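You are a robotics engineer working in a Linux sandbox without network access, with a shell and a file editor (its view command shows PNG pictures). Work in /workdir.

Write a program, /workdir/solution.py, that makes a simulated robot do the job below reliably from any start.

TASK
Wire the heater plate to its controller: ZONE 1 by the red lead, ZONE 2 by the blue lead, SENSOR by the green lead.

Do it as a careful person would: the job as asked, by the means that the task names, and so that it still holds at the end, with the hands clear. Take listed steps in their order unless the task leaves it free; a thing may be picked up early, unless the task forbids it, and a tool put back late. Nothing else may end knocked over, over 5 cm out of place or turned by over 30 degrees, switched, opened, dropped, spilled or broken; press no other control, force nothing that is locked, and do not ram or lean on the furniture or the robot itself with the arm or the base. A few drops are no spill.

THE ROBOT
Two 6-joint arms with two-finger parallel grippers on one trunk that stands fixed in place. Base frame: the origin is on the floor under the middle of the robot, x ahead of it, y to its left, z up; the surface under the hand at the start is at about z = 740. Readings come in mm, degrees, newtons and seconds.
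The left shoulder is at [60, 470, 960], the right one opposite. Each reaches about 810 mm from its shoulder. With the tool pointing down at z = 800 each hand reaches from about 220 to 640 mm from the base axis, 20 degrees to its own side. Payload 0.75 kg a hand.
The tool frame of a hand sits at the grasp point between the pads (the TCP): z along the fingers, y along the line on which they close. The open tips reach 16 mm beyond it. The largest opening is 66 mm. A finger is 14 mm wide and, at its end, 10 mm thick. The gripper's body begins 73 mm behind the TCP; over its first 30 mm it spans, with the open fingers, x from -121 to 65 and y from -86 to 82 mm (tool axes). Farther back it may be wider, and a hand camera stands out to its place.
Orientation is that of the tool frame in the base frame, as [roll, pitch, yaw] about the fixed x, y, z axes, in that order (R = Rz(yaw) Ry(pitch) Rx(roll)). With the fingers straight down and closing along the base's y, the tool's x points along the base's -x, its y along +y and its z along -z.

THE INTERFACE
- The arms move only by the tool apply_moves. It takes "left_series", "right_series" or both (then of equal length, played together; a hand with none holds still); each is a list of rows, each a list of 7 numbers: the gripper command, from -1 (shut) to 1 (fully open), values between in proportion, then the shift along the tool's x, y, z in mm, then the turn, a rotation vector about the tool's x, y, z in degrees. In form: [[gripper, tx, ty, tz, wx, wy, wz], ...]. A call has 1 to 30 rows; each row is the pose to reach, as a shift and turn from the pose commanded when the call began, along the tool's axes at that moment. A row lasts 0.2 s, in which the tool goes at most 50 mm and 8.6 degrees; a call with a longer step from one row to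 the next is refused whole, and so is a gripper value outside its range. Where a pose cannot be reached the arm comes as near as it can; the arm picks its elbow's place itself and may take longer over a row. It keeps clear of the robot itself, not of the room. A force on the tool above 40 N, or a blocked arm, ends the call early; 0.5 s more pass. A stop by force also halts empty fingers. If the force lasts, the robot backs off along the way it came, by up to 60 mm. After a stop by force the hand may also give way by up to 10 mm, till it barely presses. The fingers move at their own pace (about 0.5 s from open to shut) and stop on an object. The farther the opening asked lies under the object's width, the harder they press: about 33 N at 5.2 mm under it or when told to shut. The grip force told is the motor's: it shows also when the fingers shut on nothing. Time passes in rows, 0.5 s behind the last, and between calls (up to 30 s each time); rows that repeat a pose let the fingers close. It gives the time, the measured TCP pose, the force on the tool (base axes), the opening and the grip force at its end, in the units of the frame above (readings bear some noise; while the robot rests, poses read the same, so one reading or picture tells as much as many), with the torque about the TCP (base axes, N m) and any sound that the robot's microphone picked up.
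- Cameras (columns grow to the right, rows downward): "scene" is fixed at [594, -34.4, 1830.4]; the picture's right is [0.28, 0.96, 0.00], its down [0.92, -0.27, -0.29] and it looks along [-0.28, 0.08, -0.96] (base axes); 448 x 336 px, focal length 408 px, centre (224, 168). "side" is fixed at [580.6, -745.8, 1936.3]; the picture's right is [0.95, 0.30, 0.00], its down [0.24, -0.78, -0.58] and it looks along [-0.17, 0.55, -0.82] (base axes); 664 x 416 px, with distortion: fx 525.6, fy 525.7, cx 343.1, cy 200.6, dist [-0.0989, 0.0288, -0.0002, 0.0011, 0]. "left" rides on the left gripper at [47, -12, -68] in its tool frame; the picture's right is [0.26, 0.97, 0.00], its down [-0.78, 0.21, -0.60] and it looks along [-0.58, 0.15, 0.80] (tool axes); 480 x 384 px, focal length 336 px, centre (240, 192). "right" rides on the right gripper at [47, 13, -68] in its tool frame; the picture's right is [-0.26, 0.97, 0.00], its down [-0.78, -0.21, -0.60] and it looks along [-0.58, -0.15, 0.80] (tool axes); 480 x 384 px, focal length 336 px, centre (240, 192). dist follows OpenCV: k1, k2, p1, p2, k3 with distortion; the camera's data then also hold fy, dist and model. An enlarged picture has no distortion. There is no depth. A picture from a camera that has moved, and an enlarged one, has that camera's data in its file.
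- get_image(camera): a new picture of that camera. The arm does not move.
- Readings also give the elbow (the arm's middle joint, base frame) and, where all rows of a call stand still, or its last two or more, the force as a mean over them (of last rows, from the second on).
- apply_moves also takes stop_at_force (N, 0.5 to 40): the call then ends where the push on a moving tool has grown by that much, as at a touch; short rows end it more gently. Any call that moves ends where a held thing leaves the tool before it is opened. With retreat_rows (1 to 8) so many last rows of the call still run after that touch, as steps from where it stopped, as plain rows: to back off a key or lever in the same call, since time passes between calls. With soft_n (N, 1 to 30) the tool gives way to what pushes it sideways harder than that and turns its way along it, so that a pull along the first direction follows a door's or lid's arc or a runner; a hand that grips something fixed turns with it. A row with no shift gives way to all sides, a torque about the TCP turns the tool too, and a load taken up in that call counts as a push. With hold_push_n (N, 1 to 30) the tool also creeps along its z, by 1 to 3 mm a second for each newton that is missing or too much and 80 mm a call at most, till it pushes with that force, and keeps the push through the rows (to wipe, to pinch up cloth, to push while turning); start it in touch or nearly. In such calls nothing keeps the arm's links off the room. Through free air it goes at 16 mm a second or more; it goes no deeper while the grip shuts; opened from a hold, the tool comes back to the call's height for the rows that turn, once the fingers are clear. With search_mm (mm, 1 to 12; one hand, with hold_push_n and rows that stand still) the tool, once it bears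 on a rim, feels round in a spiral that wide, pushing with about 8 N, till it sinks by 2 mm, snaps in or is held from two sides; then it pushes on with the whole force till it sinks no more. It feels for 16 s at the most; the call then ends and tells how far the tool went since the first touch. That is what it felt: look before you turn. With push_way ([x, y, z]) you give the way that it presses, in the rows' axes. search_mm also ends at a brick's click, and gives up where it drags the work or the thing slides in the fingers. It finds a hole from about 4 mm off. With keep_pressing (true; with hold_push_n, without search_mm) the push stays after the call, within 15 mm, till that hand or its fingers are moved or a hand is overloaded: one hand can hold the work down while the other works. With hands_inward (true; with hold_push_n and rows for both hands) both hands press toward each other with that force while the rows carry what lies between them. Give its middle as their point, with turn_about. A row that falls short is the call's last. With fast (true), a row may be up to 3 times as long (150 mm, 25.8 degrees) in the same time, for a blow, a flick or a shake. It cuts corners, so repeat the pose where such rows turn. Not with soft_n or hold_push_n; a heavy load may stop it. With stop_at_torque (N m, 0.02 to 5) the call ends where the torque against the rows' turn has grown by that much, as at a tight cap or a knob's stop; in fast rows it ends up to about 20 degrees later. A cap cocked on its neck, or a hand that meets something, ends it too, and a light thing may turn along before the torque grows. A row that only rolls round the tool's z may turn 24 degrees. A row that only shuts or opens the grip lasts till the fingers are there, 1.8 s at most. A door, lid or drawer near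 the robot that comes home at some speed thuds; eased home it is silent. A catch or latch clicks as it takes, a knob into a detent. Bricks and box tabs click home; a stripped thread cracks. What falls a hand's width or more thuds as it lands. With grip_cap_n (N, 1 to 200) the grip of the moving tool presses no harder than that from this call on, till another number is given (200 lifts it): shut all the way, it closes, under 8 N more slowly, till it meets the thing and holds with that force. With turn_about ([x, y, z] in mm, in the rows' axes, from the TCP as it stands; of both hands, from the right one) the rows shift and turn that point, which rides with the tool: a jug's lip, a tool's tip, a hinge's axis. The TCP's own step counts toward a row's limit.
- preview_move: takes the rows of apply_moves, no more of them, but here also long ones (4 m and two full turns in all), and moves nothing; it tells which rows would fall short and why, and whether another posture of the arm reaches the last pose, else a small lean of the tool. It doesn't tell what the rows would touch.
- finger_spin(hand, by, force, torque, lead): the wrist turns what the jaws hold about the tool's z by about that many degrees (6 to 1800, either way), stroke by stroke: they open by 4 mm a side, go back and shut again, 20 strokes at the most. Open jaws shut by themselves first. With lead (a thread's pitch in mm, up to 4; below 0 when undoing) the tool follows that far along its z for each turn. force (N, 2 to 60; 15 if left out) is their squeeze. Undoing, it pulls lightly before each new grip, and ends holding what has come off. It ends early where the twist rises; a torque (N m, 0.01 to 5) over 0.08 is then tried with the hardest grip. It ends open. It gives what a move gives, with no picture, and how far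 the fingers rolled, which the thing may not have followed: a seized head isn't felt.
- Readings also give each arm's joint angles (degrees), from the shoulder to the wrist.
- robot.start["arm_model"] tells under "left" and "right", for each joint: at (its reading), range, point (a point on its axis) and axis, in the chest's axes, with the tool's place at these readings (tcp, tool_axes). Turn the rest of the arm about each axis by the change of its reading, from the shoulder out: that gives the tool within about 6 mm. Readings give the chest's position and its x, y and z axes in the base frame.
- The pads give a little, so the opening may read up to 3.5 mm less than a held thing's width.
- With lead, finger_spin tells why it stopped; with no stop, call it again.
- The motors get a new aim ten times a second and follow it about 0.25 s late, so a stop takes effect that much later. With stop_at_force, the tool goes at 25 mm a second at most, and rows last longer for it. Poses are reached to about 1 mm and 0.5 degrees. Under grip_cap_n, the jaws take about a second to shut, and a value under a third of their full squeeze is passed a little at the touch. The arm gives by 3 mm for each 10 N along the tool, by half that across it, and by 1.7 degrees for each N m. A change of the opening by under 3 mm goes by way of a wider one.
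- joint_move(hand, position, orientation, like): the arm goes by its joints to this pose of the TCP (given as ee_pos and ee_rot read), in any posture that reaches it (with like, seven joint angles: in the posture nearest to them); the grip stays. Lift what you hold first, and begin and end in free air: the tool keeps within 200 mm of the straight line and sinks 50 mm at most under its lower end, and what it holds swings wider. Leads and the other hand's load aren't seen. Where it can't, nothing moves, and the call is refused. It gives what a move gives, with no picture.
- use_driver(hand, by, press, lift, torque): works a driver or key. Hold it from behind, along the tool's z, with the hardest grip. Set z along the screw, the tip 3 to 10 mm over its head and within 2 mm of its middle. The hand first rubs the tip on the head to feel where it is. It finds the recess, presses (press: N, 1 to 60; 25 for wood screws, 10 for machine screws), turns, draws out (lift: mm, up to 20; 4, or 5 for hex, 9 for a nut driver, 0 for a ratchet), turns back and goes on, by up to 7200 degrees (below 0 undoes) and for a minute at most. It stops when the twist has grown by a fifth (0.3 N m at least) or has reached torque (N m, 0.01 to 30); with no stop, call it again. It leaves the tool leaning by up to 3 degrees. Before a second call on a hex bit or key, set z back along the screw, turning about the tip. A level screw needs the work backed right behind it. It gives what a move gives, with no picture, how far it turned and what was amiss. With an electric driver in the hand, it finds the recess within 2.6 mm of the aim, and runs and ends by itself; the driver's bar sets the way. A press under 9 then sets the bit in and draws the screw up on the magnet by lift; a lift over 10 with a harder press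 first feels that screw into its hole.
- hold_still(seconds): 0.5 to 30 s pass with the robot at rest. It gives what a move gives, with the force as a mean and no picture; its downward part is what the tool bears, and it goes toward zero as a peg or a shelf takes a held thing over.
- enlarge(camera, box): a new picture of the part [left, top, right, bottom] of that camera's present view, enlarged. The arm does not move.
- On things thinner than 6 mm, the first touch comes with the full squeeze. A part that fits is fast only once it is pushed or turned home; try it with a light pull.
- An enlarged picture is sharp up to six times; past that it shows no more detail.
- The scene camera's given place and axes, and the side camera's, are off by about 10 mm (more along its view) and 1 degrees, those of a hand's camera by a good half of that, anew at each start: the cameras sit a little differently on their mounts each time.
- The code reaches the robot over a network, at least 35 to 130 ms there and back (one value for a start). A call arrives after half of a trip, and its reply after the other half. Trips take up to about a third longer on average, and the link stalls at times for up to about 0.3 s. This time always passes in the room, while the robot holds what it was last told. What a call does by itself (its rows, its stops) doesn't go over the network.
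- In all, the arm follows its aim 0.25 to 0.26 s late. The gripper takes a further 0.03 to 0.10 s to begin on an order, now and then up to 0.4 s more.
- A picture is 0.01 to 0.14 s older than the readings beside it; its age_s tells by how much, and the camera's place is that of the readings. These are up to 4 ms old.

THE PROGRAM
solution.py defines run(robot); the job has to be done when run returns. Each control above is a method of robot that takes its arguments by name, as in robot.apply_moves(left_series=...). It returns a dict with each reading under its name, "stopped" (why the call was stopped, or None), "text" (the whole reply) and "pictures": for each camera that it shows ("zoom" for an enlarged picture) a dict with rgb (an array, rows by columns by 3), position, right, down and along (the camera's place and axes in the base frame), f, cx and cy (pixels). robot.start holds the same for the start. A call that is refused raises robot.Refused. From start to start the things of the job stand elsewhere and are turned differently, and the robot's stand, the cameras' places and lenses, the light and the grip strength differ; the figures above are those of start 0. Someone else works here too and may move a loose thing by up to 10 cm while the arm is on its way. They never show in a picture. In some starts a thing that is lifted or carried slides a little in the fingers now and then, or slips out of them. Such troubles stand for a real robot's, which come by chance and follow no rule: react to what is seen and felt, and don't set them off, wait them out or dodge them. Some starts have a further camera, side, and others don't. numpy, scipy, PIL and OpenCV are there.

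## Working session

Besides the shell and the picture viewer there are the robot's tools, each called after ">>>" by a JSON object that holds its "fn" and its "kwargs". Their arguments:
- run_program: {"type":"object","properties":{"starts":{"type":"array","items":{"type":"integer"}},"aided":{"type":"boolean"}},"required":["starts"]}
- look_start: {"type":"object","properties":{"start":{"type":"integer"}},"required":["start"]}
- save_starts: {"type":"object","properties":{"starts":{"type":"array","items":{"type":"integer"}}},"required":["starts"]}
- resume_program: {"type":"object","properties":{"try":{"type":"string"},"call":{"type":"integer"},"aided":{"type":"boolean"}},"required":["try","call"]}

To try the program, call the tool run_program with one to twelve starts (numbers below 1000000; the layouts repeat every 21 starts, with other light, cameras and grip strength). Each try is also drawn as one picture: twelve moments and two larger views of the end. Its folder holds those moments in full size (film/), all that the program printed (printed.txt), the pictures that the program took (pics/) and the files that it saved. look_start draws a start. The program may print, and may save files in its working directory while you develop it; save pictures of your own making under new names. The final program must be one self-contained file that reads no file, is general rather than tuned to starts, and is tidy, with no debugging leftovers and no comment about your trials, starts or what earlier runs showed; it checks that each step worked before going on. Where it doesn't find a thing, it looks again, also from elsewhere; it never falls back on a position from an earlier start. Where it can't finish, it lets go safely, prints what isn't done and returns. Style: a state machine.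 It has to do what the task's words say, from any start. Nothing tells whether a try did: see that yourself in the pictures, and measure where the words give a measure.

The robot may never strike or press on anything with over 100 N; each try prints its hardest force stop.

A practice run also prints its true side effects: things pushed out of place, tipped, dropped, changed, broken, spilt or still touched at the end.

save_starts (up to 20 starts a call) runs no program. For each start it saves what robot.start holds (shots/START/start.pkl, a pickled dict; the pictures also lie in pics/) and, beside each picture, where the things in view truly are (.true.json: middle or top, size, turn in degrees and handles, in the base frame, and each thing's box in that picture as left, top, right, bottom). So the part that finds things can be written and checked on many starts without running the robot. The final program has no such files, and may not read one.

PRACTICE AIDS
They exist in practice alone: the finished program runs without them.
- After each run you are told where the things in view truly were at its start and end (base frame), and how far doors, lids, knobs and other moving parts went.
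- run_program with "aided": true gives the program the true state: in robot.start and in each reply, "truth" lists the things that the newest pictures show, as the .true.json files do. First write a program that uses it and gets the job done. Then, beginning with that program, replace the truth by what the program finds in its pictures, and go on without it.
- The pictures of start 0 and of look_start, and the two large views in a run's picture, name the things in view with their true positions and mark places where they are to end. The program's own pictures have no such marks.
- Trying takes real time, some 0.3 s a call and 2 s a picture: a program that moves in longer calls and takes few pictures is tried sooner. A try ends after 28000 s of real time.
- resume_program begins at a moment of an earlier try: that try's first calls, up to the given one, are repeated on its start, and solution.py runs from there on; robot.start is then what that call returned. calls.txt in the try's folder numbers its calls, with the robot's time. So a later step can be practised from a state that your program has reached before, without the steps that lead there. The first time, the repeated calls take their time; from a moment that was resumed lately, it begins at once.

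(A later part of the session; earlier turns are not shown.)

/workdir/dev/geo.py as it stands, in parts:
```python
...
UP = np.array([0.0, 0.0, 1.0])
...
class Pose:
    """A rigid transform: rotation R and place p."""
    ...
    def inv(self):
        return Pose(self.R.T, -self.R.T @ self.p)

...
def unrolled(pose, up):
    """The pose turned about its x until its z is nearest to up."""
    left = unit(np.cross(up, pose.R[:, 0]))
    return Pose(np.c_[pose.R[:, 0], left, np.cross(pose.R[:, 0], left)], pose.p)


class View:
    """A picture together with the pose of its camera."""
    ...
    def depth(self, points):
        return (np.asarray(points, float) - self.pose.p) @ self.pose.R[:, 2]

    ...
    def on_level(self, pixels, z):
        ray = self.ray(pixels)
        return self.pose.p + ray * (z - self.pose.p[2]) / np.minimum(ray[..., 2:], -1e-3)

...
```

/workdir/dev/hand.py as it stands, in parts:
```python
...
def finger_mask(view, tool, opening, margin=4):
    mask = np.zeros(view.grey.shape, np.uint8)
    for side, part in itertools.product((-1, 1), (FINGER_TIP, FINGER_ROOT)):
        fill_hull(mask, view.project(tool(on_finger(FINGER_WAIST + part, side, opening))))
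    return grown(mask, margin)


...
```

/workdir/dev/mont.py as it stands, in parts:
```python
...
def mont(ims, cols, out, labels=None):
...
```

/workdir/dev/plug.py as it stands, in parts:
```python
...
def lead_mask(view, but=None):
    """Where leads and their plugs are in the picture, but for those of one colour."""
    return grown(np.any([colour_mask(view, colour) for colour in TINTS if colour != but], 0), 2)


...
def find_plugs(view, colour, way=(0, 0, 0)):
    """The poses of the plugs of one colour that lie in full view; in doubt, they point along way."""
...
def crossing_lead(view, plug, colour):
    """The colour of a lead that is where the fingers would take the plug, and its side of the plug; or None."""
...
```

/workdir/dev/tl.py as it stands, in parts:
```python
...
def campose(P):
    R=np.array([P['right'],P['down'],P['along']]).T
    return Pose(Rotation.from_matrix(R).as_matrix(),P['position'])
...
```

>>> {"fn": "run_program", "kwargs": {"starts": [100,101,102,103,104,105,106,107,108,109,110,111]}}

```text
start 100: the program ran to its end; ended at 407 s after 284 calls; force stops 0; side effects: none; picture: runs/026_start100/film.png
truly, at the start (base frame, mm): red lead middle [388.0, 0.0, 744.0]; red plug middle [412.0, 274.0, 749.0], turned -37.0 degrees; red plug middle [442.0, -271.0, 749.0], turned -137.0 degrees; blue lead middle [456.0, -140.0, 747.0]; blue plug middle [481.0, 135.0, 749.0], turned -37.0 degrees; blue plug middle [507.0, -411.0, 749.0], turned -137.0 degrees; green lead middle [280.0, -46.0, 744.0]; green plug middle [341.0, 222.0, 749.0], turned -45.0 degrees; green plug middle [297.0, -321.0, 749.0], turned -145.0 degrees; heat controller middle [620.0, 78.0, 805.0], turned -90.0 degrees; heater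 plate middle [644.0, -193.0, 781.0], turned -81.0 degrees
truly, at the end (base frame, mm): red lead middle [433.0, -72.0, 762.0]; red plug middle [529.0, 140.0, 785.0], turned -90.0 degrees; red plug middle [529.0, -274.0, 785.0], turned -81.0 degrees; blue lead middle [381.0, -55.0, 768.0]; blue plug middle [529.0, 78.0, 785.0], turned -90.0 degrees; blue plug middle [509.0, -152.0, 784.0], turned -80.0 degrees; green lead middle [381.0, -103.0, 763.0]; green plug middle [528.0, 16.0, 785.0], turned -90.0 degrees; green plug middle [518.0, -213.0, 785.0], turned -80.0 degrees

start 101: the program ran to its end; ended at 493 s after 346 calls; force stops 0; side effects: none; picture: runs/026_start101/film.png
truly, at the start (base frame, mm): red lead middle [354.0, 174.0, 744.0]; red plug middle [346.0, 449.0, 749.0], turned -30.0 degrees; red plug middle [439.0, -89.0, 749.0], turned -130.0 degrees; blue lead middle [434.0, -75.0, 747.0]; blue plug middle [434.0, 202.0, 749.0], turned -31.0 degrees; blue plug middle [523.0, -336.0, 749.0], turned -131.0 degrees; green lead middle [292.0, 77.0, 744.0]; green plug middle [364.0, 343.0, 750.0], turned -47.0 degrees; green plug middle [298.0, -198.0, 749.0], turned -147.0 degrees; heat controller middle [616.0, 195.0, 805.0], turned -93.0 degrees; heater plate middle [603.0, -70.0, 781.0], turned -90.0 degrees
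truly, at the end (base frame, mm): red lead middle [396.0, 75.0, 759.0]; red plug middle [528.0, 261.0, 784.0], turned -93.0 degrees; red plug middle [476.0, -131.0, 785.0], turned -91.0 degrees; blue lead middle [358.0, 118.0, 770.0]; blue plug middle [525.0, 199.0, 785.0], turned 86.0 degrees; blue plug middle [477.0, -7.0, 785.0], turned -89.0 degrees; green lead middle [355.0, 41.0, 765.0]; green plug middle [521.0, 137.0, 785.0], turned -92.0 degrees; green plug middle [477.0, -69.0, 785.0], turned -89.0 degrees; heat controller middle [616.0, 195.0, 805.0], turned -93.0 degrees

start 102: the program ran to its end; ended at 3388 s after 2221 calls; force stops 0; side effects: hw green lead a on the floor; hw green lead b on the floor; picture: runs/026_start102/film.png
truly, at the start (base frame, mm): red lead middle [367.0, 127.0, 744.0]; red plug middle [446.0, 391.0, 749.0], turned -49.0 degrees; red plug middle [366.0, -149.0, 749.0], turned -149.0 degrees; blue lead middle [397.0, -72.0, 744.0]; blue plug middle [441.0, 200.0, 749.0], turned -41.0 degrees; blue plug middle [432.0, -345.0, 749.0], turned -141.0 degrees; green lead middle [243.0, -11.0, 744.0]; green plug middle [299.0, 259.0, 749.0], turned -44.0 degrees; green plug middle [265.0, -286.0, 749.0], turned -144.0 degrees; heat controller middle [626.0, 138.0, 805.0], turned -109.0 degrees; heater plate middle [676.0, -158.0, 781.0], turned -97.0 degrees
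truly, at the end (base frame, mm): red lead middle [468.0, 27.0, 763.0]; red plug middle [561.0, 226.0, 785.0], turned -109.0 degrees; red plug middle [543.0, -204.0, 784.0], turned -97.0 degrees; blue lead middle [411.0, 58.0, 764.0]; blue plug middle [540.0, 168.0, 786.0], turned -109.0 degrees; blue plug middle [558.0, -80.0, 784.0], turned -97.0 degrees; green lead middle [203.0, -533.0, 6.0]; green plug middle [147.0, -698.0, 9.0], turned 85.0 degrees
Not done: the green lead isn't in SENSOR of the controller.
Not done: the green lead isn't in SENSOR of the heater plate.

start 103: the program ran to its end; ended at 464 s after 321 calls; force stops 0; side effects: none; picture: runs/026_start103/film.png
truly, at the start (base frame, mm): red lead middle [369.0, 151.0, 744.0]; red plug middle [383.0, 426.0, 749.0], turned -35.0 degrees; red plug middle [434.0, -117.0, 749.0], turned -135.0 degrees; blue lead middle [337.0, 50.0, 744.0]; blue plug middle [376.0, 323.0, 749.0], turned -40.0 degrees; blue plug middle [377.0, -223.0, 749.0], turned -140.0 degrees; green lead middle [226.0, 82.0, 744.0]; green plug middle [272.0, 354.0, 749.0], turned -41.0 degrees; green plug middle [259.0, -191.0, 749.0], turned -141.0 degrees; heat controller middle [610.0, 244.0, 805.0], turned -90.0 degrees
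truly, at the end (base frame, mm): red lead middle [412.0, 105.0, 761.0]; red plug middle [518.0, 305.0, 785.0], turned -89.0 degrees; red plug middle [512.0, -120.0, 784.0], turned -106.0 degrees; blue lead middle [407.0, 131.0, 767.0]; blue plug middle [518.0, 244.0, 785.0], turned -91.0 degrees; blue plug middle [549.0, -1.0, 785.0], turned -107.0 degrees; green lead middle [382.0, 67.0, 765.0]; green plug middle [518.0, 182.0, 785.0], turned -90.0 degrees; green plug middle [531.0, -61.0, 785.0], turned -107.0 degrees; heat controller middle [610.0, 244.0, 805.0], turned -90.0 degrees

start 104: the program ran to its end; ended at 496 s after 338 calls; force stops 0; side effects: none; picture: runs/026_start104/film.png
truly, at the start (base frame, mm): red lead middle [361.0, 79.0, 744.0]; red plug middle [421.0, 348.0, 749.0], turned -44.0 degrees; red plug middle [379.0, -196.0, 749.0], turned -144.0 degrees; blue lead middle [400.0, -24.0, 748.0]; blue plug middle [463.0, 246.0, 749.0], turned -45.0 degrees; blue plug middle [418.0, -298.0, 749.0], turned -145.0 degrees; green lead middle [239.0, 9.0, 744.0]; green plug middle [278.0, 281.0, 749.0], turned -40.0 degrees; green plug middle [278.0, -264.0, 749.0], turned -140.0 degrees; heat controller middle [608.0, 128.0, 805.0], turned -92.0 degrees; heater plate middle [644.0, -136.0, 781.0], turned -105.0 degrees
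truly, at the end (base frame, mm): red lead middle [389.0, 20.0, 761.0]; red plug middle [519.0, 194.0, 784.0], turned -93.0 degrees; red plug middle [506.0, -164.0, 785.0], turned -105.0 degrees; blue lead middle [390.0, 22.0, 778.0]; blue plug middle [517.0, 131.0, 785.0], turned 89.0 degrees; blue plug middle [536.0, -44.0, 785.0], turned -104.0 degrees; green lead middle [371.0, -8.0, 765.0]; green plug middle [514.0, 70.0, 784.0], turned -93.0 degrees; green plug middle [522.0, -104.0, 785.0], turned -104.0 degrees; heat controller middle [608.0, 128.0, 805.0], turned -92.0 degrees

start 105: the program ran to its end; ended at 555 s after 377 calls; force stops 0; side effects: none; picture: runs/026_start105/film.png
truly, at the start (base frame, mm): red lead middle [464.0, 121.0, 744.0]; red plug middle [530.0, 389.0, 749.0], turned -46.0 degrees; red plug middle [475.0, -154.0, 749.0], turned -146.0 degrees; blue lead middle [299.0, 73.0, 744.0]; blue plug middle [342.0, 346.0, 749.0], turned -41.0 degrees; blue plug middle [335.0, -200.0, 749.0], turned -141.0 degrees; green lead middle [353.0, -79.0, 748.0]; green plug middle [435.0, 186.0, 749.0], turned -48.0 degrees; green plug middle [358.0, -354.0, 749.0], turned -148.0 degrees; heat controller middle [583.0, 199.0, 805.0], turned -78.0 degrees
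truly, at the end (base frame, mm): red lead middle [408.0, 30.0, 760.0]; red plug middle [481.0, 240.0, 785.0], turned -77.0 degrees; red plug middle [559.0, -152.0, 784.0], turned -93.0 degrees; blue lead middle [394.0, 32.0, 763.0]; blue plug middle [494.0, 179.0, 785.0], turned -77.0 degrees; blue plug middle [566.0, -29.0, 785.0], turned -92.0 degrees; green lead middle [393.0, -5.0, 769.0]; green plug middle [508.0, 119.0, 785.0], turned -77.0 degrees; green plug middle [563.0, -90.0, 785.0], turned -92.0 degrees; heat controller middle [583.0, 199.0, 805.0], turned -78.0 degrees

start 106: the program ran to its end; ended at 438 s after 303 calls; force stops 0; side effects: none; picture: runs/026_start106/film.png
truly, at the start (base frame, mm): red lead middle [510.0, 40.0, 744.0]; red plug middle [591.0, 303.0, 749.0], turned -49.0 degrees; red plug middle [506.0, -236.0, 749.0], turned -149.0 degrees; blue lead middle [328.0, 44.0, 744.0]; blue plug middle [399.0, 310.0, 749.0], turned -47.0 degrees; blue plug middle [335.0, -232.0, 749.0], turned -147.0 degrees; green lead middle [237.0, -39.0, 744.0]; green plug middle [270.0, 235.0, 749.0], turned -39.0 degrees; green plug middle [282.0, -311.0, 749.0], turned -139.0 degrees; heat controller middle [630.0, 124.0, 805.0], turned -94.0 degrees
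truly, at the end (base frame, mm): red lead middle [469.0, -23.0, 761.0]; red plug middle [543.0, 192.0, 785.0], turned -94.0 degrees; red plug middle [563.0, -256.0, 785.0], turned -104.0 degrees; blue lead middle [428.0, -1.0, 762.0]; blue plug middle [538.0, 131.0, 785.0], turned -94.0 degrees; blue plug middle [592.0, -136.0, 784.0], turned -103.0 degrees; green lead middle [418.0, -62.0, 765.0]; green plug middle [535.0, 69.0, 785.0], turned -94.0 degrees; green plug middle [578.0, -197.0, 785.0], turned -103.0 degrees

start 107: the program ran to its end; ended at 439 s after 320 calls; force stops 1, the hardest at 40 N; side effects: none; picture: runs/026_start107/film.png
truly, at the start (base frame, mm): red lead middle [427.0, -19.0, 744.0]; red plug middle [453.0, 256.0, 749.0], turned -37.0 degrees; red plug middle [479.0, -290.0, 749.0], turned -137.0 degrees; blue lead middle [337.0, 50.0, 744.0]; blue plug middle [376.0, 323.0, 749.0], turned -40.0 degrees; blue plug middle [377.0, -223.0, 749.0], turned -140.0 degrees; green lead middle [248.0, 80.0, 744.0]; green plug middle [285.0, 353.0, 749.0], turned -39.0 degrees; green plug middle [290.0, -192.0, 749.0], turned -139.0 degrees; heater plate middle [583.0, -44.0, 781.0], turned -86.0 degrees; heat controller middle [634.0, 228.0, 805.0], turned -85.0 degrees
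truly, at the end (base frame, mm): red lead middle [394.0, 84.0, 760.0]; red plug middle [537.0, 282.0, 785.0], turned -85.0 degrees; red plug middle [461.0, -114.0, 784.0], turned -86.0 degrees; blue lead middle [357.0, 122.0, 763.0]; blue plug middle [543.0, 221.0, 785.0], turned -85.0 degrees; blue plug middle [453.0, 10.0, 785.0], turned -86.0 degrees; green lead middle [361.0, 66.0, 770.0]; green plug middle [548.0, 159.0, 785.0], turned -86.0 degrees; green plug middle [457.0, -52.0, 785.0], turned -87.0 degrees; heat controller middle [634.0, 228.0, 805.0], turned -85.0 degrees

start 108: the program ran to its end; ended at 468 s after 314 calls; force stops 0; side effects: none; picture: runs/026_start108/film.png
truly, at the start (base frame, mm): red lead middle [428.0, 109.0, 744.0]; red plug middle [454.0, 383.0, 749.0], turned -37.0 degrees; red plug middle [480.0, -162.0, 749.0], turned -137.0 degrees; blue lead middle [383.0, 18.0, 744.0]; blue plug middle [458.0, 282.0, 750.0], turned -48.0 degrees; blue plug middle [385.0, -258.0, 749.0], turned -148.0 degrees; green lead middle [252.0, 23.0, 744.0]; green plug middle [262.0, 299.0, 749.0], turned -34.0 degrees; green plug middle [319.0, -244.0, 749.0], turned -134.0 degrees; heat controller middle [608.0, 263.0, 805.0], turned -77.0 degrees
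truly, at the end (base frame, mm): red lead middle [442.0, 67.0, 763.0]; red plug middle [505.0, 302.0, 785.0], turned -77.0 degrees; red plug middle [552.0, -134.0, 785.0], turned -77.0 degrees; blue lead middle [382.0, 92.0, 763.0]; blue plug middle [518.0, 242.0, 785.0], turned -77.0 degrees; blue plug middle [523.0, -13.0, 784.0], turned -76.0 degrees; green lead middle [397.0, 28.0, 767.0]; green plug middle [533.0, 182.0, 785.0], turned -78.0 degrees; green plug middle [538.0, -74.0, 785.0], turned -76.0 degrees; heat controller middle [608.0, 263.0, 805.0], turned -77.0 degrees

start 109: the program ran to its end; ended at 505 s after 329 calls; force stops 0; side effects: none; picture: runs/026_start109/film.png
truly, at the start (base frame, mm): red lead middle [412.0, 12.0, 744.0]; red plug middle [446.0, 285.0, 750.0], turned -39.0 degrees; red plug middle [458.0, -260.0, 749.0], turned -139.0 degrees; blue lead middle [437.0, 86.0, 744.0]; blue plug middle [438.0, 362.0, 749.0], turned -32.0 degrees; blue plug middle [513.0, -179.0, 749.0], turned -132.0 degrees; green lead middle [260.0, 25.0, 744.0]; green plug middle [299.0, 298.0, 749.0], turned -40.0 degrees; green plug middle [299.0, -248.0, 749.0], turned -140.0 degrees; heat controller middle [580.0, 190.0, 805.0], turned -82.0 degrees; heater plate middle [695.0, -113.0, 781.0], turned -79.0 degrees
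truly, at the end (base frame, mm): red lead middle [448.0, 5.0, 765.0]; red plug middle [480.0, 239.0, 784.0], turned -80.0 degrees; red plug middle [582.0, -198.0, 785.0], turned -80.0 degrees; blue lead middle [418.0, -8.0, 776.0]; blue plug middle [489.0, 178.0, 784.0], turned -82.0 degrees; blue plug middle [558.0, -76.0, 785.0], turned -72.0 degrees; green lead middle [398.0, -41.0, 761.0]; green plug middle [498.0, 117.0, 785.0], turned -82.0 degrees; green plug middle [570.0, -137.0, 784.0], turned -78.0 degrees; heat controller middle [580.0, 190.0, 805.0], turned -82.0 degrees

start 110: the program ran to its end; ended at 704 s after 495 calls; force stops 3, the hardest at 42 N; side effects: none; picture: runs/026_start110/film.png
truly, at the start (base frame, mm): red lead middle [307.0, 210.0, 744.0]; red plug middle [287.0, 485.0, 749.0], turned -28.0 degrees; red plug middle [404.0, -48.0, 749.0], turned -128.0 degrees; blue lead middle [393.0, 0.0, 744.0]; blue plug middle [466.0, 266.0, 749.0], turned -47.0 degrees; blue plug middle [397.0, -275.0, 749.0], turned -147.0 degrees; green lead middle [258.0, 117.0, 744.0]; green plug middle [317.0, 386.0, 750.0], turned -44.0 degrees; green plug middle [278.0, -158.0, 749.0], turned -144.0 degrees; heat controller middle [629.0, 289.0, 805.0], turned -71.0 degrees; heater plate middle [685.0, -74.0, 781.0], turned -120.0 degrees
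truly, at the end (base frame, mm): red lead middle [425.0, 146.0, 766.0]; red plug middle [523.0, 318.0, 785.0], turned -72.0 degrees; red plug middle [545.0, -66.0, 785.0], turned -119.0 degrees; blue lead middle [435.0, 144.0, 764.0]; blue plug middle [543.0, 259.0, 785.0], turned -72.0 degrees; blue plug middle [606.0, 42.0, 785.0], turned -119.0 degrees; green lead middle [469.0, 155.0, 769.0]; green plug middle [564.0, 201.0, 785.0], turned -72.0 degrees; green plug middle [576.0, -12.0, 785.0], turned -120.0 degrees; heat controller middle [629.0, 289.0, 805.0], turned -71.0 degrees

start 111: the program ran to its end; ended at 449 s after 316 calls; force stops 1, the hardest at 44 N; side effects: none; picture: runs/026_start111/film.png
truly, at the start (base frame, mm): red lead middle [412.0, 169.0, 744.0]; red plug middle [455.0, 442.0, 749.0], turned -41.0 degrees; red plug middle [448.0, -104.0, 749.0], turned -141.0 degrees; blue lead middle [370.0, 36.0, 744.0]; blue plug middle [442.0, 302.0, 750.0], turned -47.0 degrees; blue plug middle [376.0, -239.0, 749.0], turned -147.0 degrees; green lead middle [265.0, 123.0, 744.0]; green plug middle [320.0, 394.0, 749.0], turned -43.0 degrees; green plug middle [289.0, -151.0, 749.0], turned -143.0 degrees; heater plate middle [620.0, 0.0, 781.0], turned -82.0 degrees
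truly, at the end (base frame, mm): red lead middle [457.0, 153.0, 771.0]; red plug middle [548.0, 365.0, 785.0], turned -111.0 degrees; red plug middle [504.0, -79.0, 785.0], turned -83.0 degrees; blue lead middle [373.0, 191.0, 762.0]; blue plug middle [523.0, 310.0, 785.0], turned -115.0 degrees; blue plug middle [485.0, 43.0, 785.0], turned -81.0 degrees; green lead middle [365.0, 129.0, 766.0]; green plug middle [498.0, 253.0, 785.0], turned -114.0 degrees; green plug middle [494.0, -18.0, 785.0], turned -83.0 degrees; heat controller middle [607.0, 272.0, 805.0], turned -114.0 degrees
```

View /workdir/runs/026_start102/film.png

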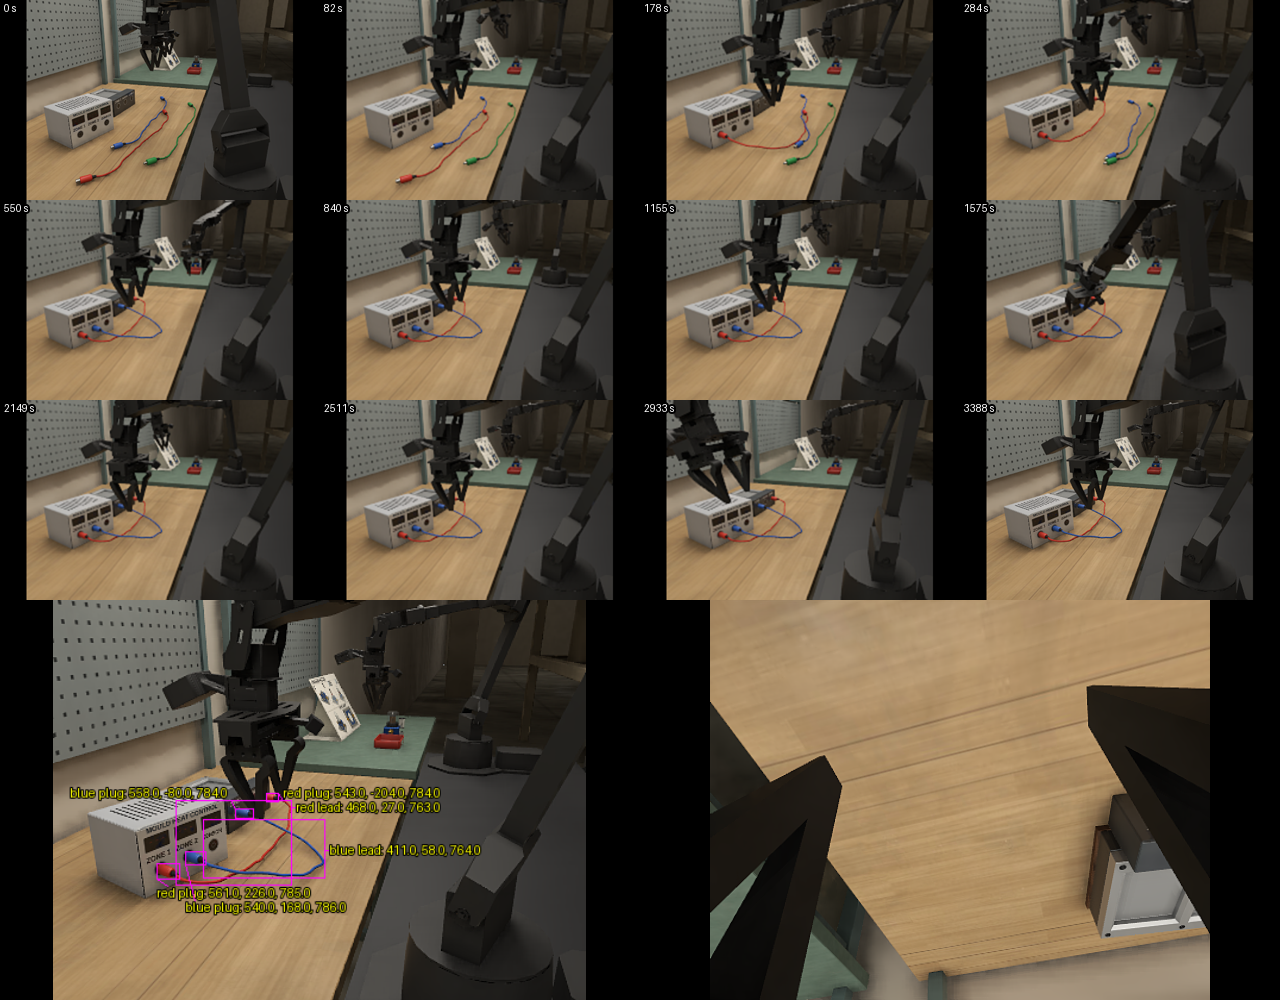

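```bash
cd /workdir/runs/026_start102; ls; ls pics | wc -l; ls pics | head -8; head -5 calls.txt | cut -c1-250; grep -n -i "thud\|snap\|left the\|stop" calls.txt | cut -c1-220 | head -30
```

```text
calls.txt
film
film.png
pics
printed.txt
solution.py
1998
000_left.json
000_left.png
000_right.json
000_right.png
000_scene.json
000_scene.png
000_side.json
000_side.png
1 7.5 s apply_moves
2 9.7 s apply_moves
3 13.2 s apply_moves
4 13.2 s get_image
5 19.0 s apply_moves
```

```bash
cd /workdir/runs/026_start102; ls pics | grep png | sed -n 1,130p | tr '\n' ' '; grep get_image calls.txt | awk '{printf "%s:%s ", NR, $2}' | cut -c1-1400; cat /workdir/dev/mont.py
```

```text
000_left.png 000_right.png 000_scene.png 000_side.png 006_left.png 010_right.png 013_right.png 016_right.png 019_right.png 023_left.png 026_left.png 029_left.png 032_left.png 034_left.png 038_right.png 041_right.png 045_left.png 049_left.png 052_left.png 054_left.png 057_left.png 060_left.png 069_left.png 071_left.png 075_right.png 077_right.png 081_left.png 084_left.png 088_left.png 090_left.png 092_left.png 096_left.png 098_left.png 1001_left.png 1003_left.png 1005_left.png 1007_left.png 1009_left.png 100_left.png 1012_right.png 1014_right.png 1016_right.png 1018_right.png 1020_right.png 1022_right.png 1024_right.png 1026_right.png 1028_right.png 1030_right.png 1034_left.png 1036_left.png 1038_left.png 103_left.png 1040_left.png 1042_left.png 1044_left.png 1046_left.png 1048_left.png 1050_left.png 1053_right.png 1055_right.png 1057_right.png 1059_right.png 105_left.png 1061_right.png 1063_right.png 1065_right.png 1067_right.png 1069_right.png 1072_left.png 1074_left.png 1076_left.png 1078_left.png 1080_left.png 1082_left.png 1084_left.png 1087_left.png 1089_left.png 1091_left.png 1094_right.png 1096_right.png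 1098_right.png 1100_right.png 1102_right.png 1104_right.png 1106_right.png 1108_right.png 1110_right.png 1112_right.png 1115_left.png 1117_left.png 1119_left.png 1121_left.png 1123_left.png 1125_left.png 1127_left.png 1129_left.png 1131_left.png 1134_right.png 1136_right.png 1138_right.png 1140_right.png 1143_right.png 1145_right.png 1147_right.png 1149_right.png 1151_right.png 1154_left.png 1156_left.png 1158_left.png 1160_left.png 1162_left.png 1164_left.png 1166_left.png 1168_left.png 1170_left.png 1172_left.png 1175_right.png 1177_right.png 1179_right.png 1181_right.png 1183_right.png 1185_right.png 1187_right.png 1189_right.png 1191_right.png 1193_right.png 1196_left.png 1198_left.png 1201_left.png 1:13.2 2:22.3 3:27.9 4:33.1 5:39.0 6:48.8 7:55.0 8:62.0 9:70.0 10:72.8 11:78.8 12:81.8 13:89.9 14:95.6 15:98.4 16:99.6 17:101.2 18:103.7 19:119.0 20:121.8 21:127.8 22:130.6 23:136.6 24:140.8 25:143.8 26:144.9 27:146.2 28:148.7 29:153.1 30:156.5 31:159.0 32:161.4 33:174.8 34:181.6 35:185.6 36:191.4 37:196.9 38:200.0 39:201.1 40:202.7 41:205.2 42:218.8 43:221.6 44:229.0 45:231.9 46:238.0 47:242.3 48:245.3 49:246.5 50:248.0 51:250.5 52:254.2 53:257.8 54:260.6 55:263.1 56:265.8 57:268.3 58:279.4 59:284.8 60:288.0 61:293.3 62:296.3 63:301.9 64:306.3 65:309.3 66:310.5 67:312.0 68:314.5 69:318.7 70:321.9 71:324.3 72:327.3 73:329.8 74:332.2 75:341.9 76:349.4 77:353.9 78:360.8 79:367.9 80:371.2 81:372.1 82:373.2 83:375.9 84:377.7 85:380.0 86:395.8 87:398.1 88:405.3 89:407.6 90:427.8 91:430.3 92:458.5 93:461.3 94:466.6 95:469.6 96:473.6 97:477.5 98:480.5 99:481.6 100:483.1 101:485.7 102:490.0 103:493.4 104:495.8 105:498.2 106:500.8 107:513.4 108:519.2 109:522.0 110:527.4 111:530.3 112:535.8 113:538.3 114:542.1 115:550.0 116:552.5 117:556.9 118:563.9 119:566.4 120:569.0 121:571.7 122:574.6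 123:577.6 124:580.8 125:585.9 126:588.5 127:591.2 128:594.0 129:596.9 130:600.5 131:603.6 132:607.5 133:609.6 134:612.2 135:618.7 136:621.0 137:623.9 138:628.5 139:631.0 140:633.3 141:636.2 142:639.2 143:642.1 144:645.1 145:650.4 146:653.0 147:655.5 148:658.0 149:661.0 150:663.9 151:667.0 152:672.2 153:
import pickle, sys, numpy as np
from PIL import Image, ImageDraw
def mont(ims, cols, out, labels=None):
    w=max(i.shape[1] for i in ims); h=max(i.shape[0] for i in ims)
    rows=(len(ims)+cols-1)//cols
    M=Image.new('RGB',(w*cols,h*rows))
    d=ImageDraw.Draw(M)
    for k,i in enumerate(ims):
        M.paste(Image.fromarray(i),((k%cols)*w,(k//cols)*h))
        if labels: d.text(((k%cols)*w+3,(k//cols)*h+3),str(labels[k]),fill=(255,255,0))
    M.save(out)
if __name__=='__main__':
    cam=sys.argv[1]; a=int(sys.argv[2]); b=int(sys.argv[3])
    ims=[];L=[]
    for s in range(a,b):
        d=pickle.load(open(f'shots/{s}/start.pkl','rb'))
        if cam in d['pictures']:
            ims.append(d['pictures'][cam]['rgb']);L.append(s)
    mont(ims,4,f'dev/m_{cam}_{a}.png',L)
```

```bash
cd /workdir/dev; cat > rp.py <<'E'
"""pictures of a plain run: rp.py RUN COLS SCALE 5 12 16-20 (picture numbers from 1, as in calls.txt)"""
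import sys,glob,os,re,cv2,numpy as np
from PIL import Image
from mont import mont
d=glob.glob(f'/workdir/runs/{sys.argv[1]}')[0]
fs=sorted([f for f in glob.glob(d+'/pics/*.png') if not os.path.basename(f).startswith('000')],key=lambda f:int(os.path.basename(f).split('_')[0]))
T=[l.split() for l in open(d+'/calls.txt') if 'get_image' in l]
ns=[]
for a in sys.argv[4:]:
    p=a.split('-'); ns+=list(range(int(p[0]),int(p[-1])+1))
s=float(sys.argv[3])
mont([cv2.resize(np.array(Image.open(fs[n-1]).convert('RGB')),None,fx=s,fy=s,interpolation=cv2.INTER_AREA) for n in ns],int(sys.argv[2]),'v.png',[f'{n} {os.path.basename(fs[n-1])[:-4]} call {T[n-1][0]} {T[n-1][1]}s' for n in ns])
E
python3 rp.py 026_start102 5 0.62 59-62 68 69 75-93
```

```text
(no output)
```

View /workdir/dev/v.png

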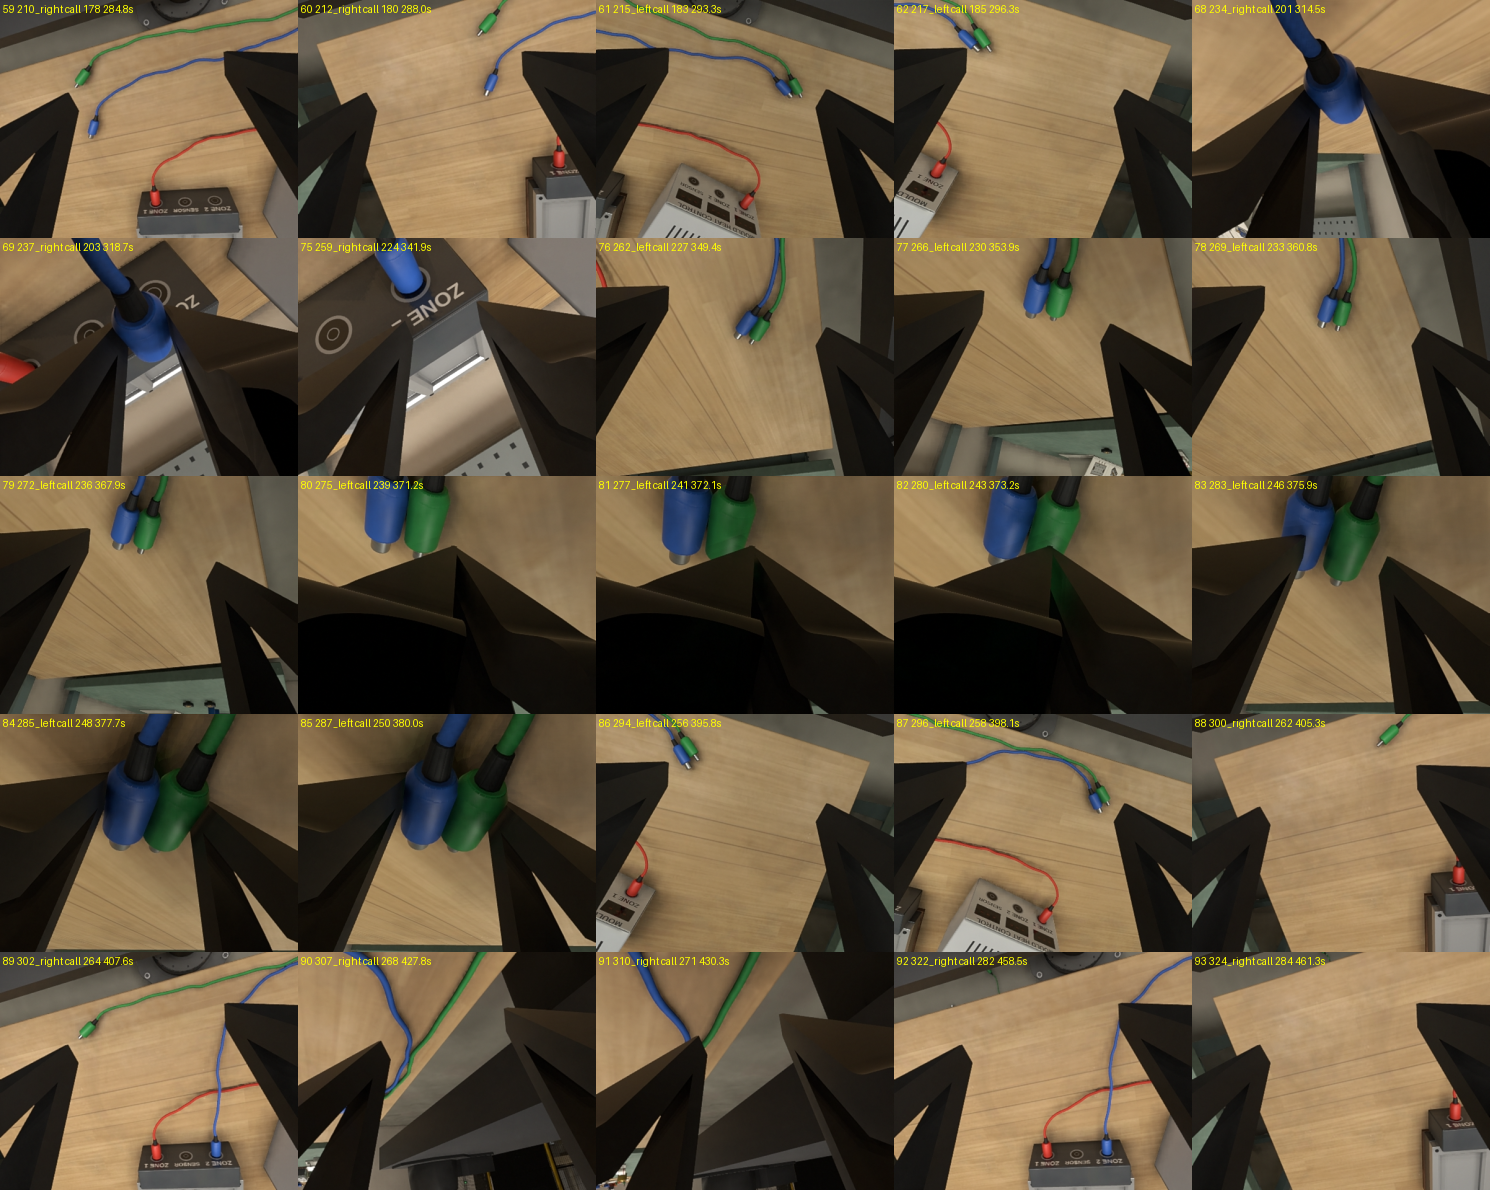

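```bash
cd /workdir/dev; cat force.py; for f in 307_right 310_right; do python3 -c "
import json;d=json.load(open('/workdir/runs/026_start102/pics/$f.json'));print({k:d[k] for k in ('position','along')})"; done; sed -n 264,284p ../runs/026_start102/calls.txt | tr '\n' ';'; python3 - <<'E'
import pickle,glob,numpy as np
for d in sorted(glob.glob('/workdir/runs/02[2-5]*')):
    try: L=pickle.load(open(d+'/log.pkl','rb'))
    except: continue
    m={}
    for k,h,a in L:
        if k=='pic' and a['truth']:
            for t in a['truth']:
                if 'lead' in t['name'] or 'plug' in t['name']:
                    m.setdefault(t['name'],[]).append((t['centre'][0],a['n']))
    print(d.split('/')[-1],' '.join('%s %d>%d@%d'%(n[0]+n.split()[1][0],v[0][0],*min(v)) for n,v in m.items() if min(v)[0]<262))
E
```

```text
@hook(Wiring, 'plan')
def _(old, w):
    j = w.job; key = (j.colour, j.device.name)
    if not j.aside and not j.in_socket and key not in CUR.setdefault('forced', set()):
        CUR['forced'].add(key); say('FORCED', key); w.leads.forget(j.colour, j.plug); return w.find_lead
    return old(w)
{'position': [325.7, -112.9, 874.7], 'along': [-0.4725, 0.7681, -0.4321]}
{'position': [295.0, -80.3, 849.0], 'along': [-0.4615, 0.7756, -0.4307]}
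264 407.6 s get_image;265 419.5 s apply_moves;266 426.2 s apply_moves;267 427.8 s apply_moves;268 427.8 s get_image;269 428.8 s apply_moves;270 430.2 s apply_moves;271 430.3 s get_image;272 431.8 s apply_moves;273 436.7 s apply_moves;274 437.5 s apply_moves;275 438.7 s apply_moves;276 445.5 s apply_moves;277 446.6 s apply_moves;278 449.0 s apply_moves;279 450.8 s apply_moves;280 457.5 s apply_moves;281 458.4 s apply_moves;282 458.5 s get_image;283 461.2 s apply_moves;284 461.3 s get_image;022_start22 gl 237>237@0
022_start26 gl 258>258@0
022_start28 
022_start29 
022_start30 gl 234>225@43
022_start31 gl 261>247@87
022_start32 
022_start33 
022_start34 gl 248>248@0
022_start35 gl 248>248@0
022_start37 
022_start39 gl 243>243@0 gp 299>260@98
023_start0 
023_start1 gl 237>237@0
023_start11 
023_start12 
023_start14 gl 248>248@0
023_start2 gl 248>247@54
023_start20 gl 239>239@0
023_start26 gl 258>258@0 gp 317>245@100
023_start35 gl 248>248@0
023_start5 gl 258>258@0
023_start6 gl 265>244@65
023_start7 gl 292>261@75
024_start10 gl 261>247@89
024_start13 gl 248>248@0
024_start15 
024_start16 
024_start17 bl 434>249@65 gl 292>229@65
024_start18 gl 243>237@115 gp 299>253@115
024_start19 gl 226>226@0 gp 272>259@0
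024_start2 gl 248>247@44
024_start3 gl 252>252@0 gp 262>258@90
024_start4 gl 260>260@0
024_start8 
024_start9 gl 234>226@55 gp 267>260@119
025_start15 
025_start21 
025_start24 gl 252>245@62 gp 262>256@96
025_start27 gl 265>255@64
025_start29 
025_start8 
```

```bash
cd /workdir/dev; python3 rp.py 026_start102 4 0.75 10 11 20 21 34 35 43 44 45 87 90 91
```

```text
(no output)
```

View /workdir/dev/v.png

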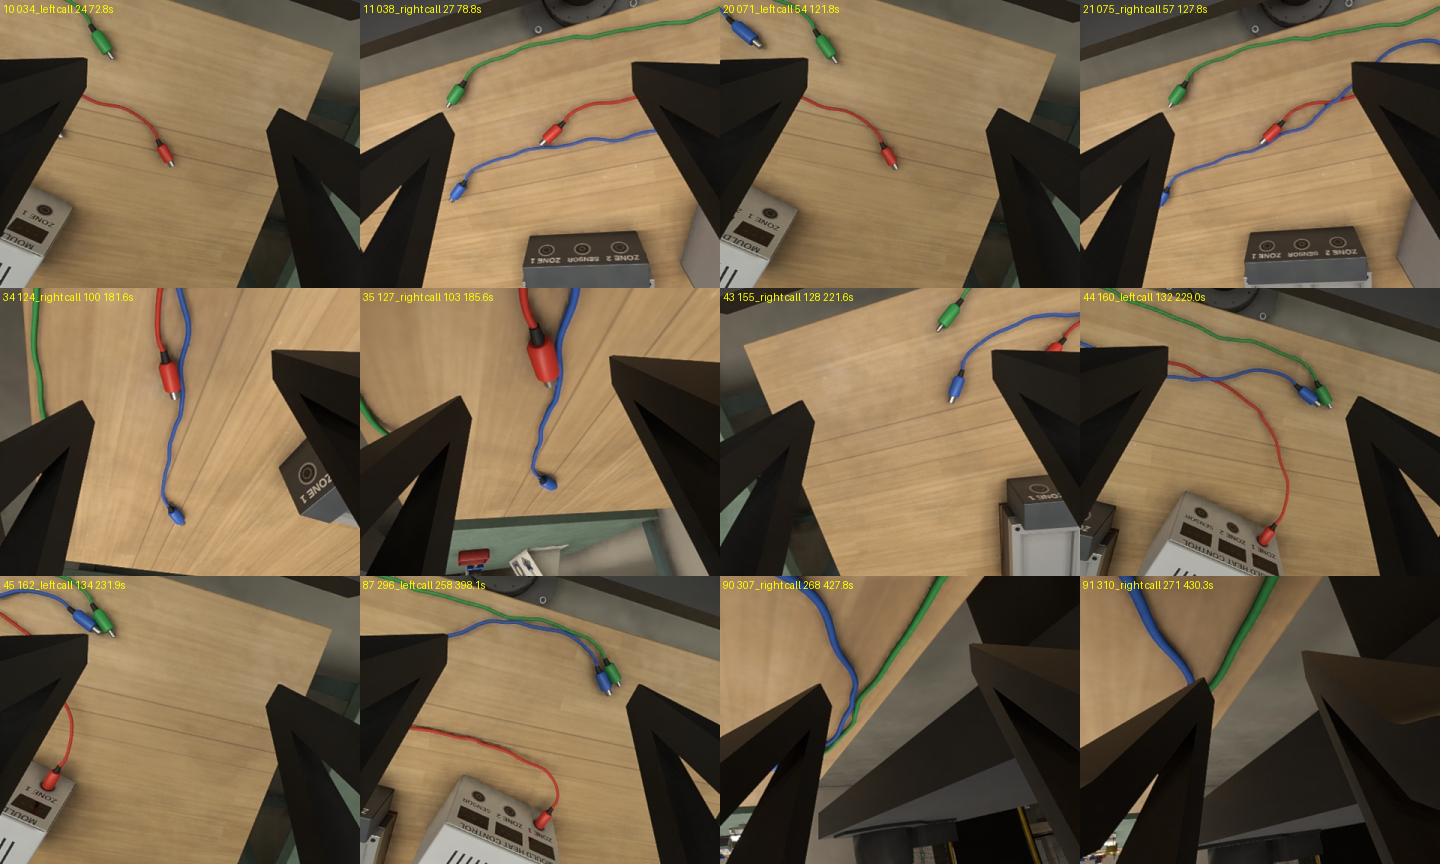

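```bash
cd /workdir/dev; python3 rp.py 026_start102 2 1.4 91 92 94 95
```

```text
(no output)
```

View /workdir/dev/v.png

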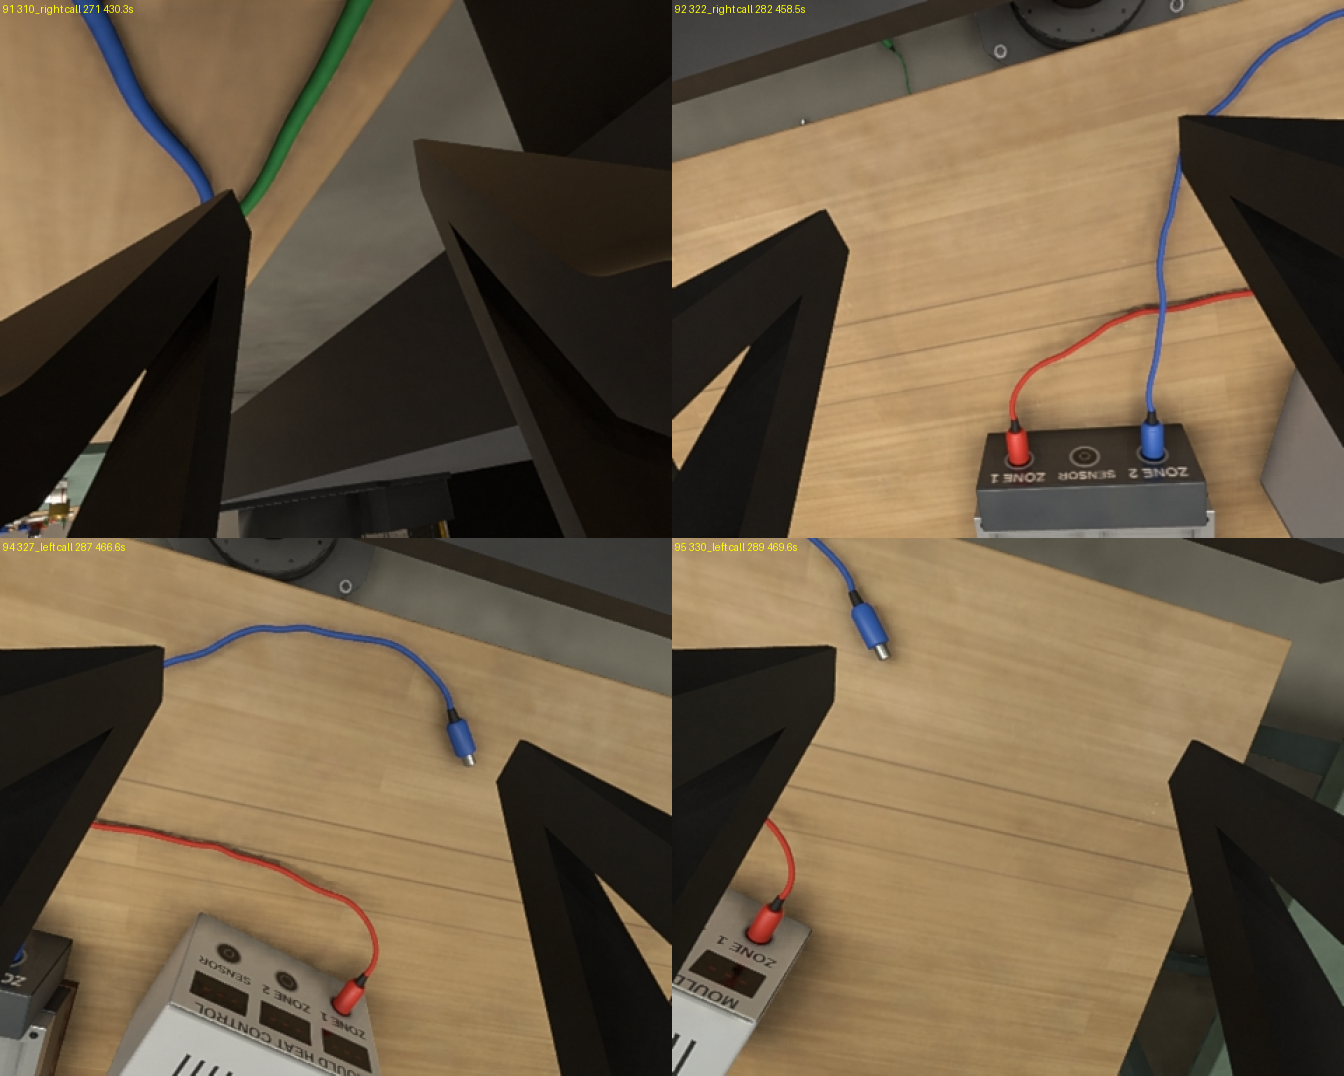

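```bash
cd /workdir/dev; cat >> plug.py <<'E'


def neighbour_offset(view, plug, colour):
    """How far to the plug's left another lead's plug lies, if it is close beside it; else 0."""
    thickness = cv2.distanceTransform(lead_mask(view, colour).astype(np.uint8), cv2.DIST_L2, 5)
    spine = np.argwhere(thickness > 8 * view.f / view.depth(plug.p))[:, ::-1]
    x, y, _ = plug.inv()(view.on_level(spine, plug.p[2])).T
    offsets = y[(x > -30) & (x < -2) & (np.abs(y) < 34)]
    return np.median(offsets) if len(offsets) else 0.0
E
cat > t41.py <<'E'
from tl import *
import os
from PIL import Image
for n,c in (('266_left','blue'),('266_left','green'),('272_left','green'),('272_left','blue')):
    P=json.load(open(f'/workdir/runs/026_start102/pics/{n}.json')); P['rgb']=np.array(Image.open(f'/workdir/runs/026_start102/pics/{n}.png').convert('RGB'))
    v=View(P,campose(P))
    for p in find_plugs(v,c):
        p=unrolled(p,UP); print(n,c,p.p,round(p.yaw),neighbour_offset(v,p,c),crossing_lead(v,p,c))
for d in sorted(glob.glob('/workdir/runs/02[0-5]*')):
    if not os.path.exists(d+'/log.pkl'): continue
    L=[a for k,h,a in pickle.load(open(d+'/log.pkl','rb')) if k=='pic']
    for a,b in zip(L,L[1:]):
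        if a['state']=='hover' and b['state']=='descend':
            tool=Pose(*a['tool']); v=View(a['picture'],tool@Pose(*a['mount'])); v.hidden=finger_mask(v,tool,a['opening'])
            p=Pose(*b['plug']); o=neighbour_offset(v,p,a['colour']); c=crossing_lead(v,p,a['colour'])
            if o or c: print(os.path.basename(d),a['n'],a['colour'],round(o,1),c)
E
time python3 t41.py
```

```text
266_left blue [323.78 251.56 746.17] 39 20.57090137549067 ('green', np.float64(1.0))
266_left green [307.53 266.2  747.4 ] 45 -20.621861315831747 ('blue', np.float64(-1.0))
272_left green [307.75 265.66 747.77] 45 -20.480722605670294 ('blue', np.float64(-1.0))
272_left blue [323.32 250.51 747.4 ] 39 20.262105295878595 ('green', np.float64(1.0))
020_start3 114 green -20.8 ('blue', np.float64(-1.0))
022_start26 106 blue 0.0 ('red', np.float64(1.0))
023_start11 26 red -33.4 None
023_start2 24 red -32.6 None
024_start18 83 blue -27.2 None
024_start18 97 blue -28.0 None
025_start27 61 blue 24.2 None
real	0m31.858s
user	0m25.431s
sys	0m2.755s
```

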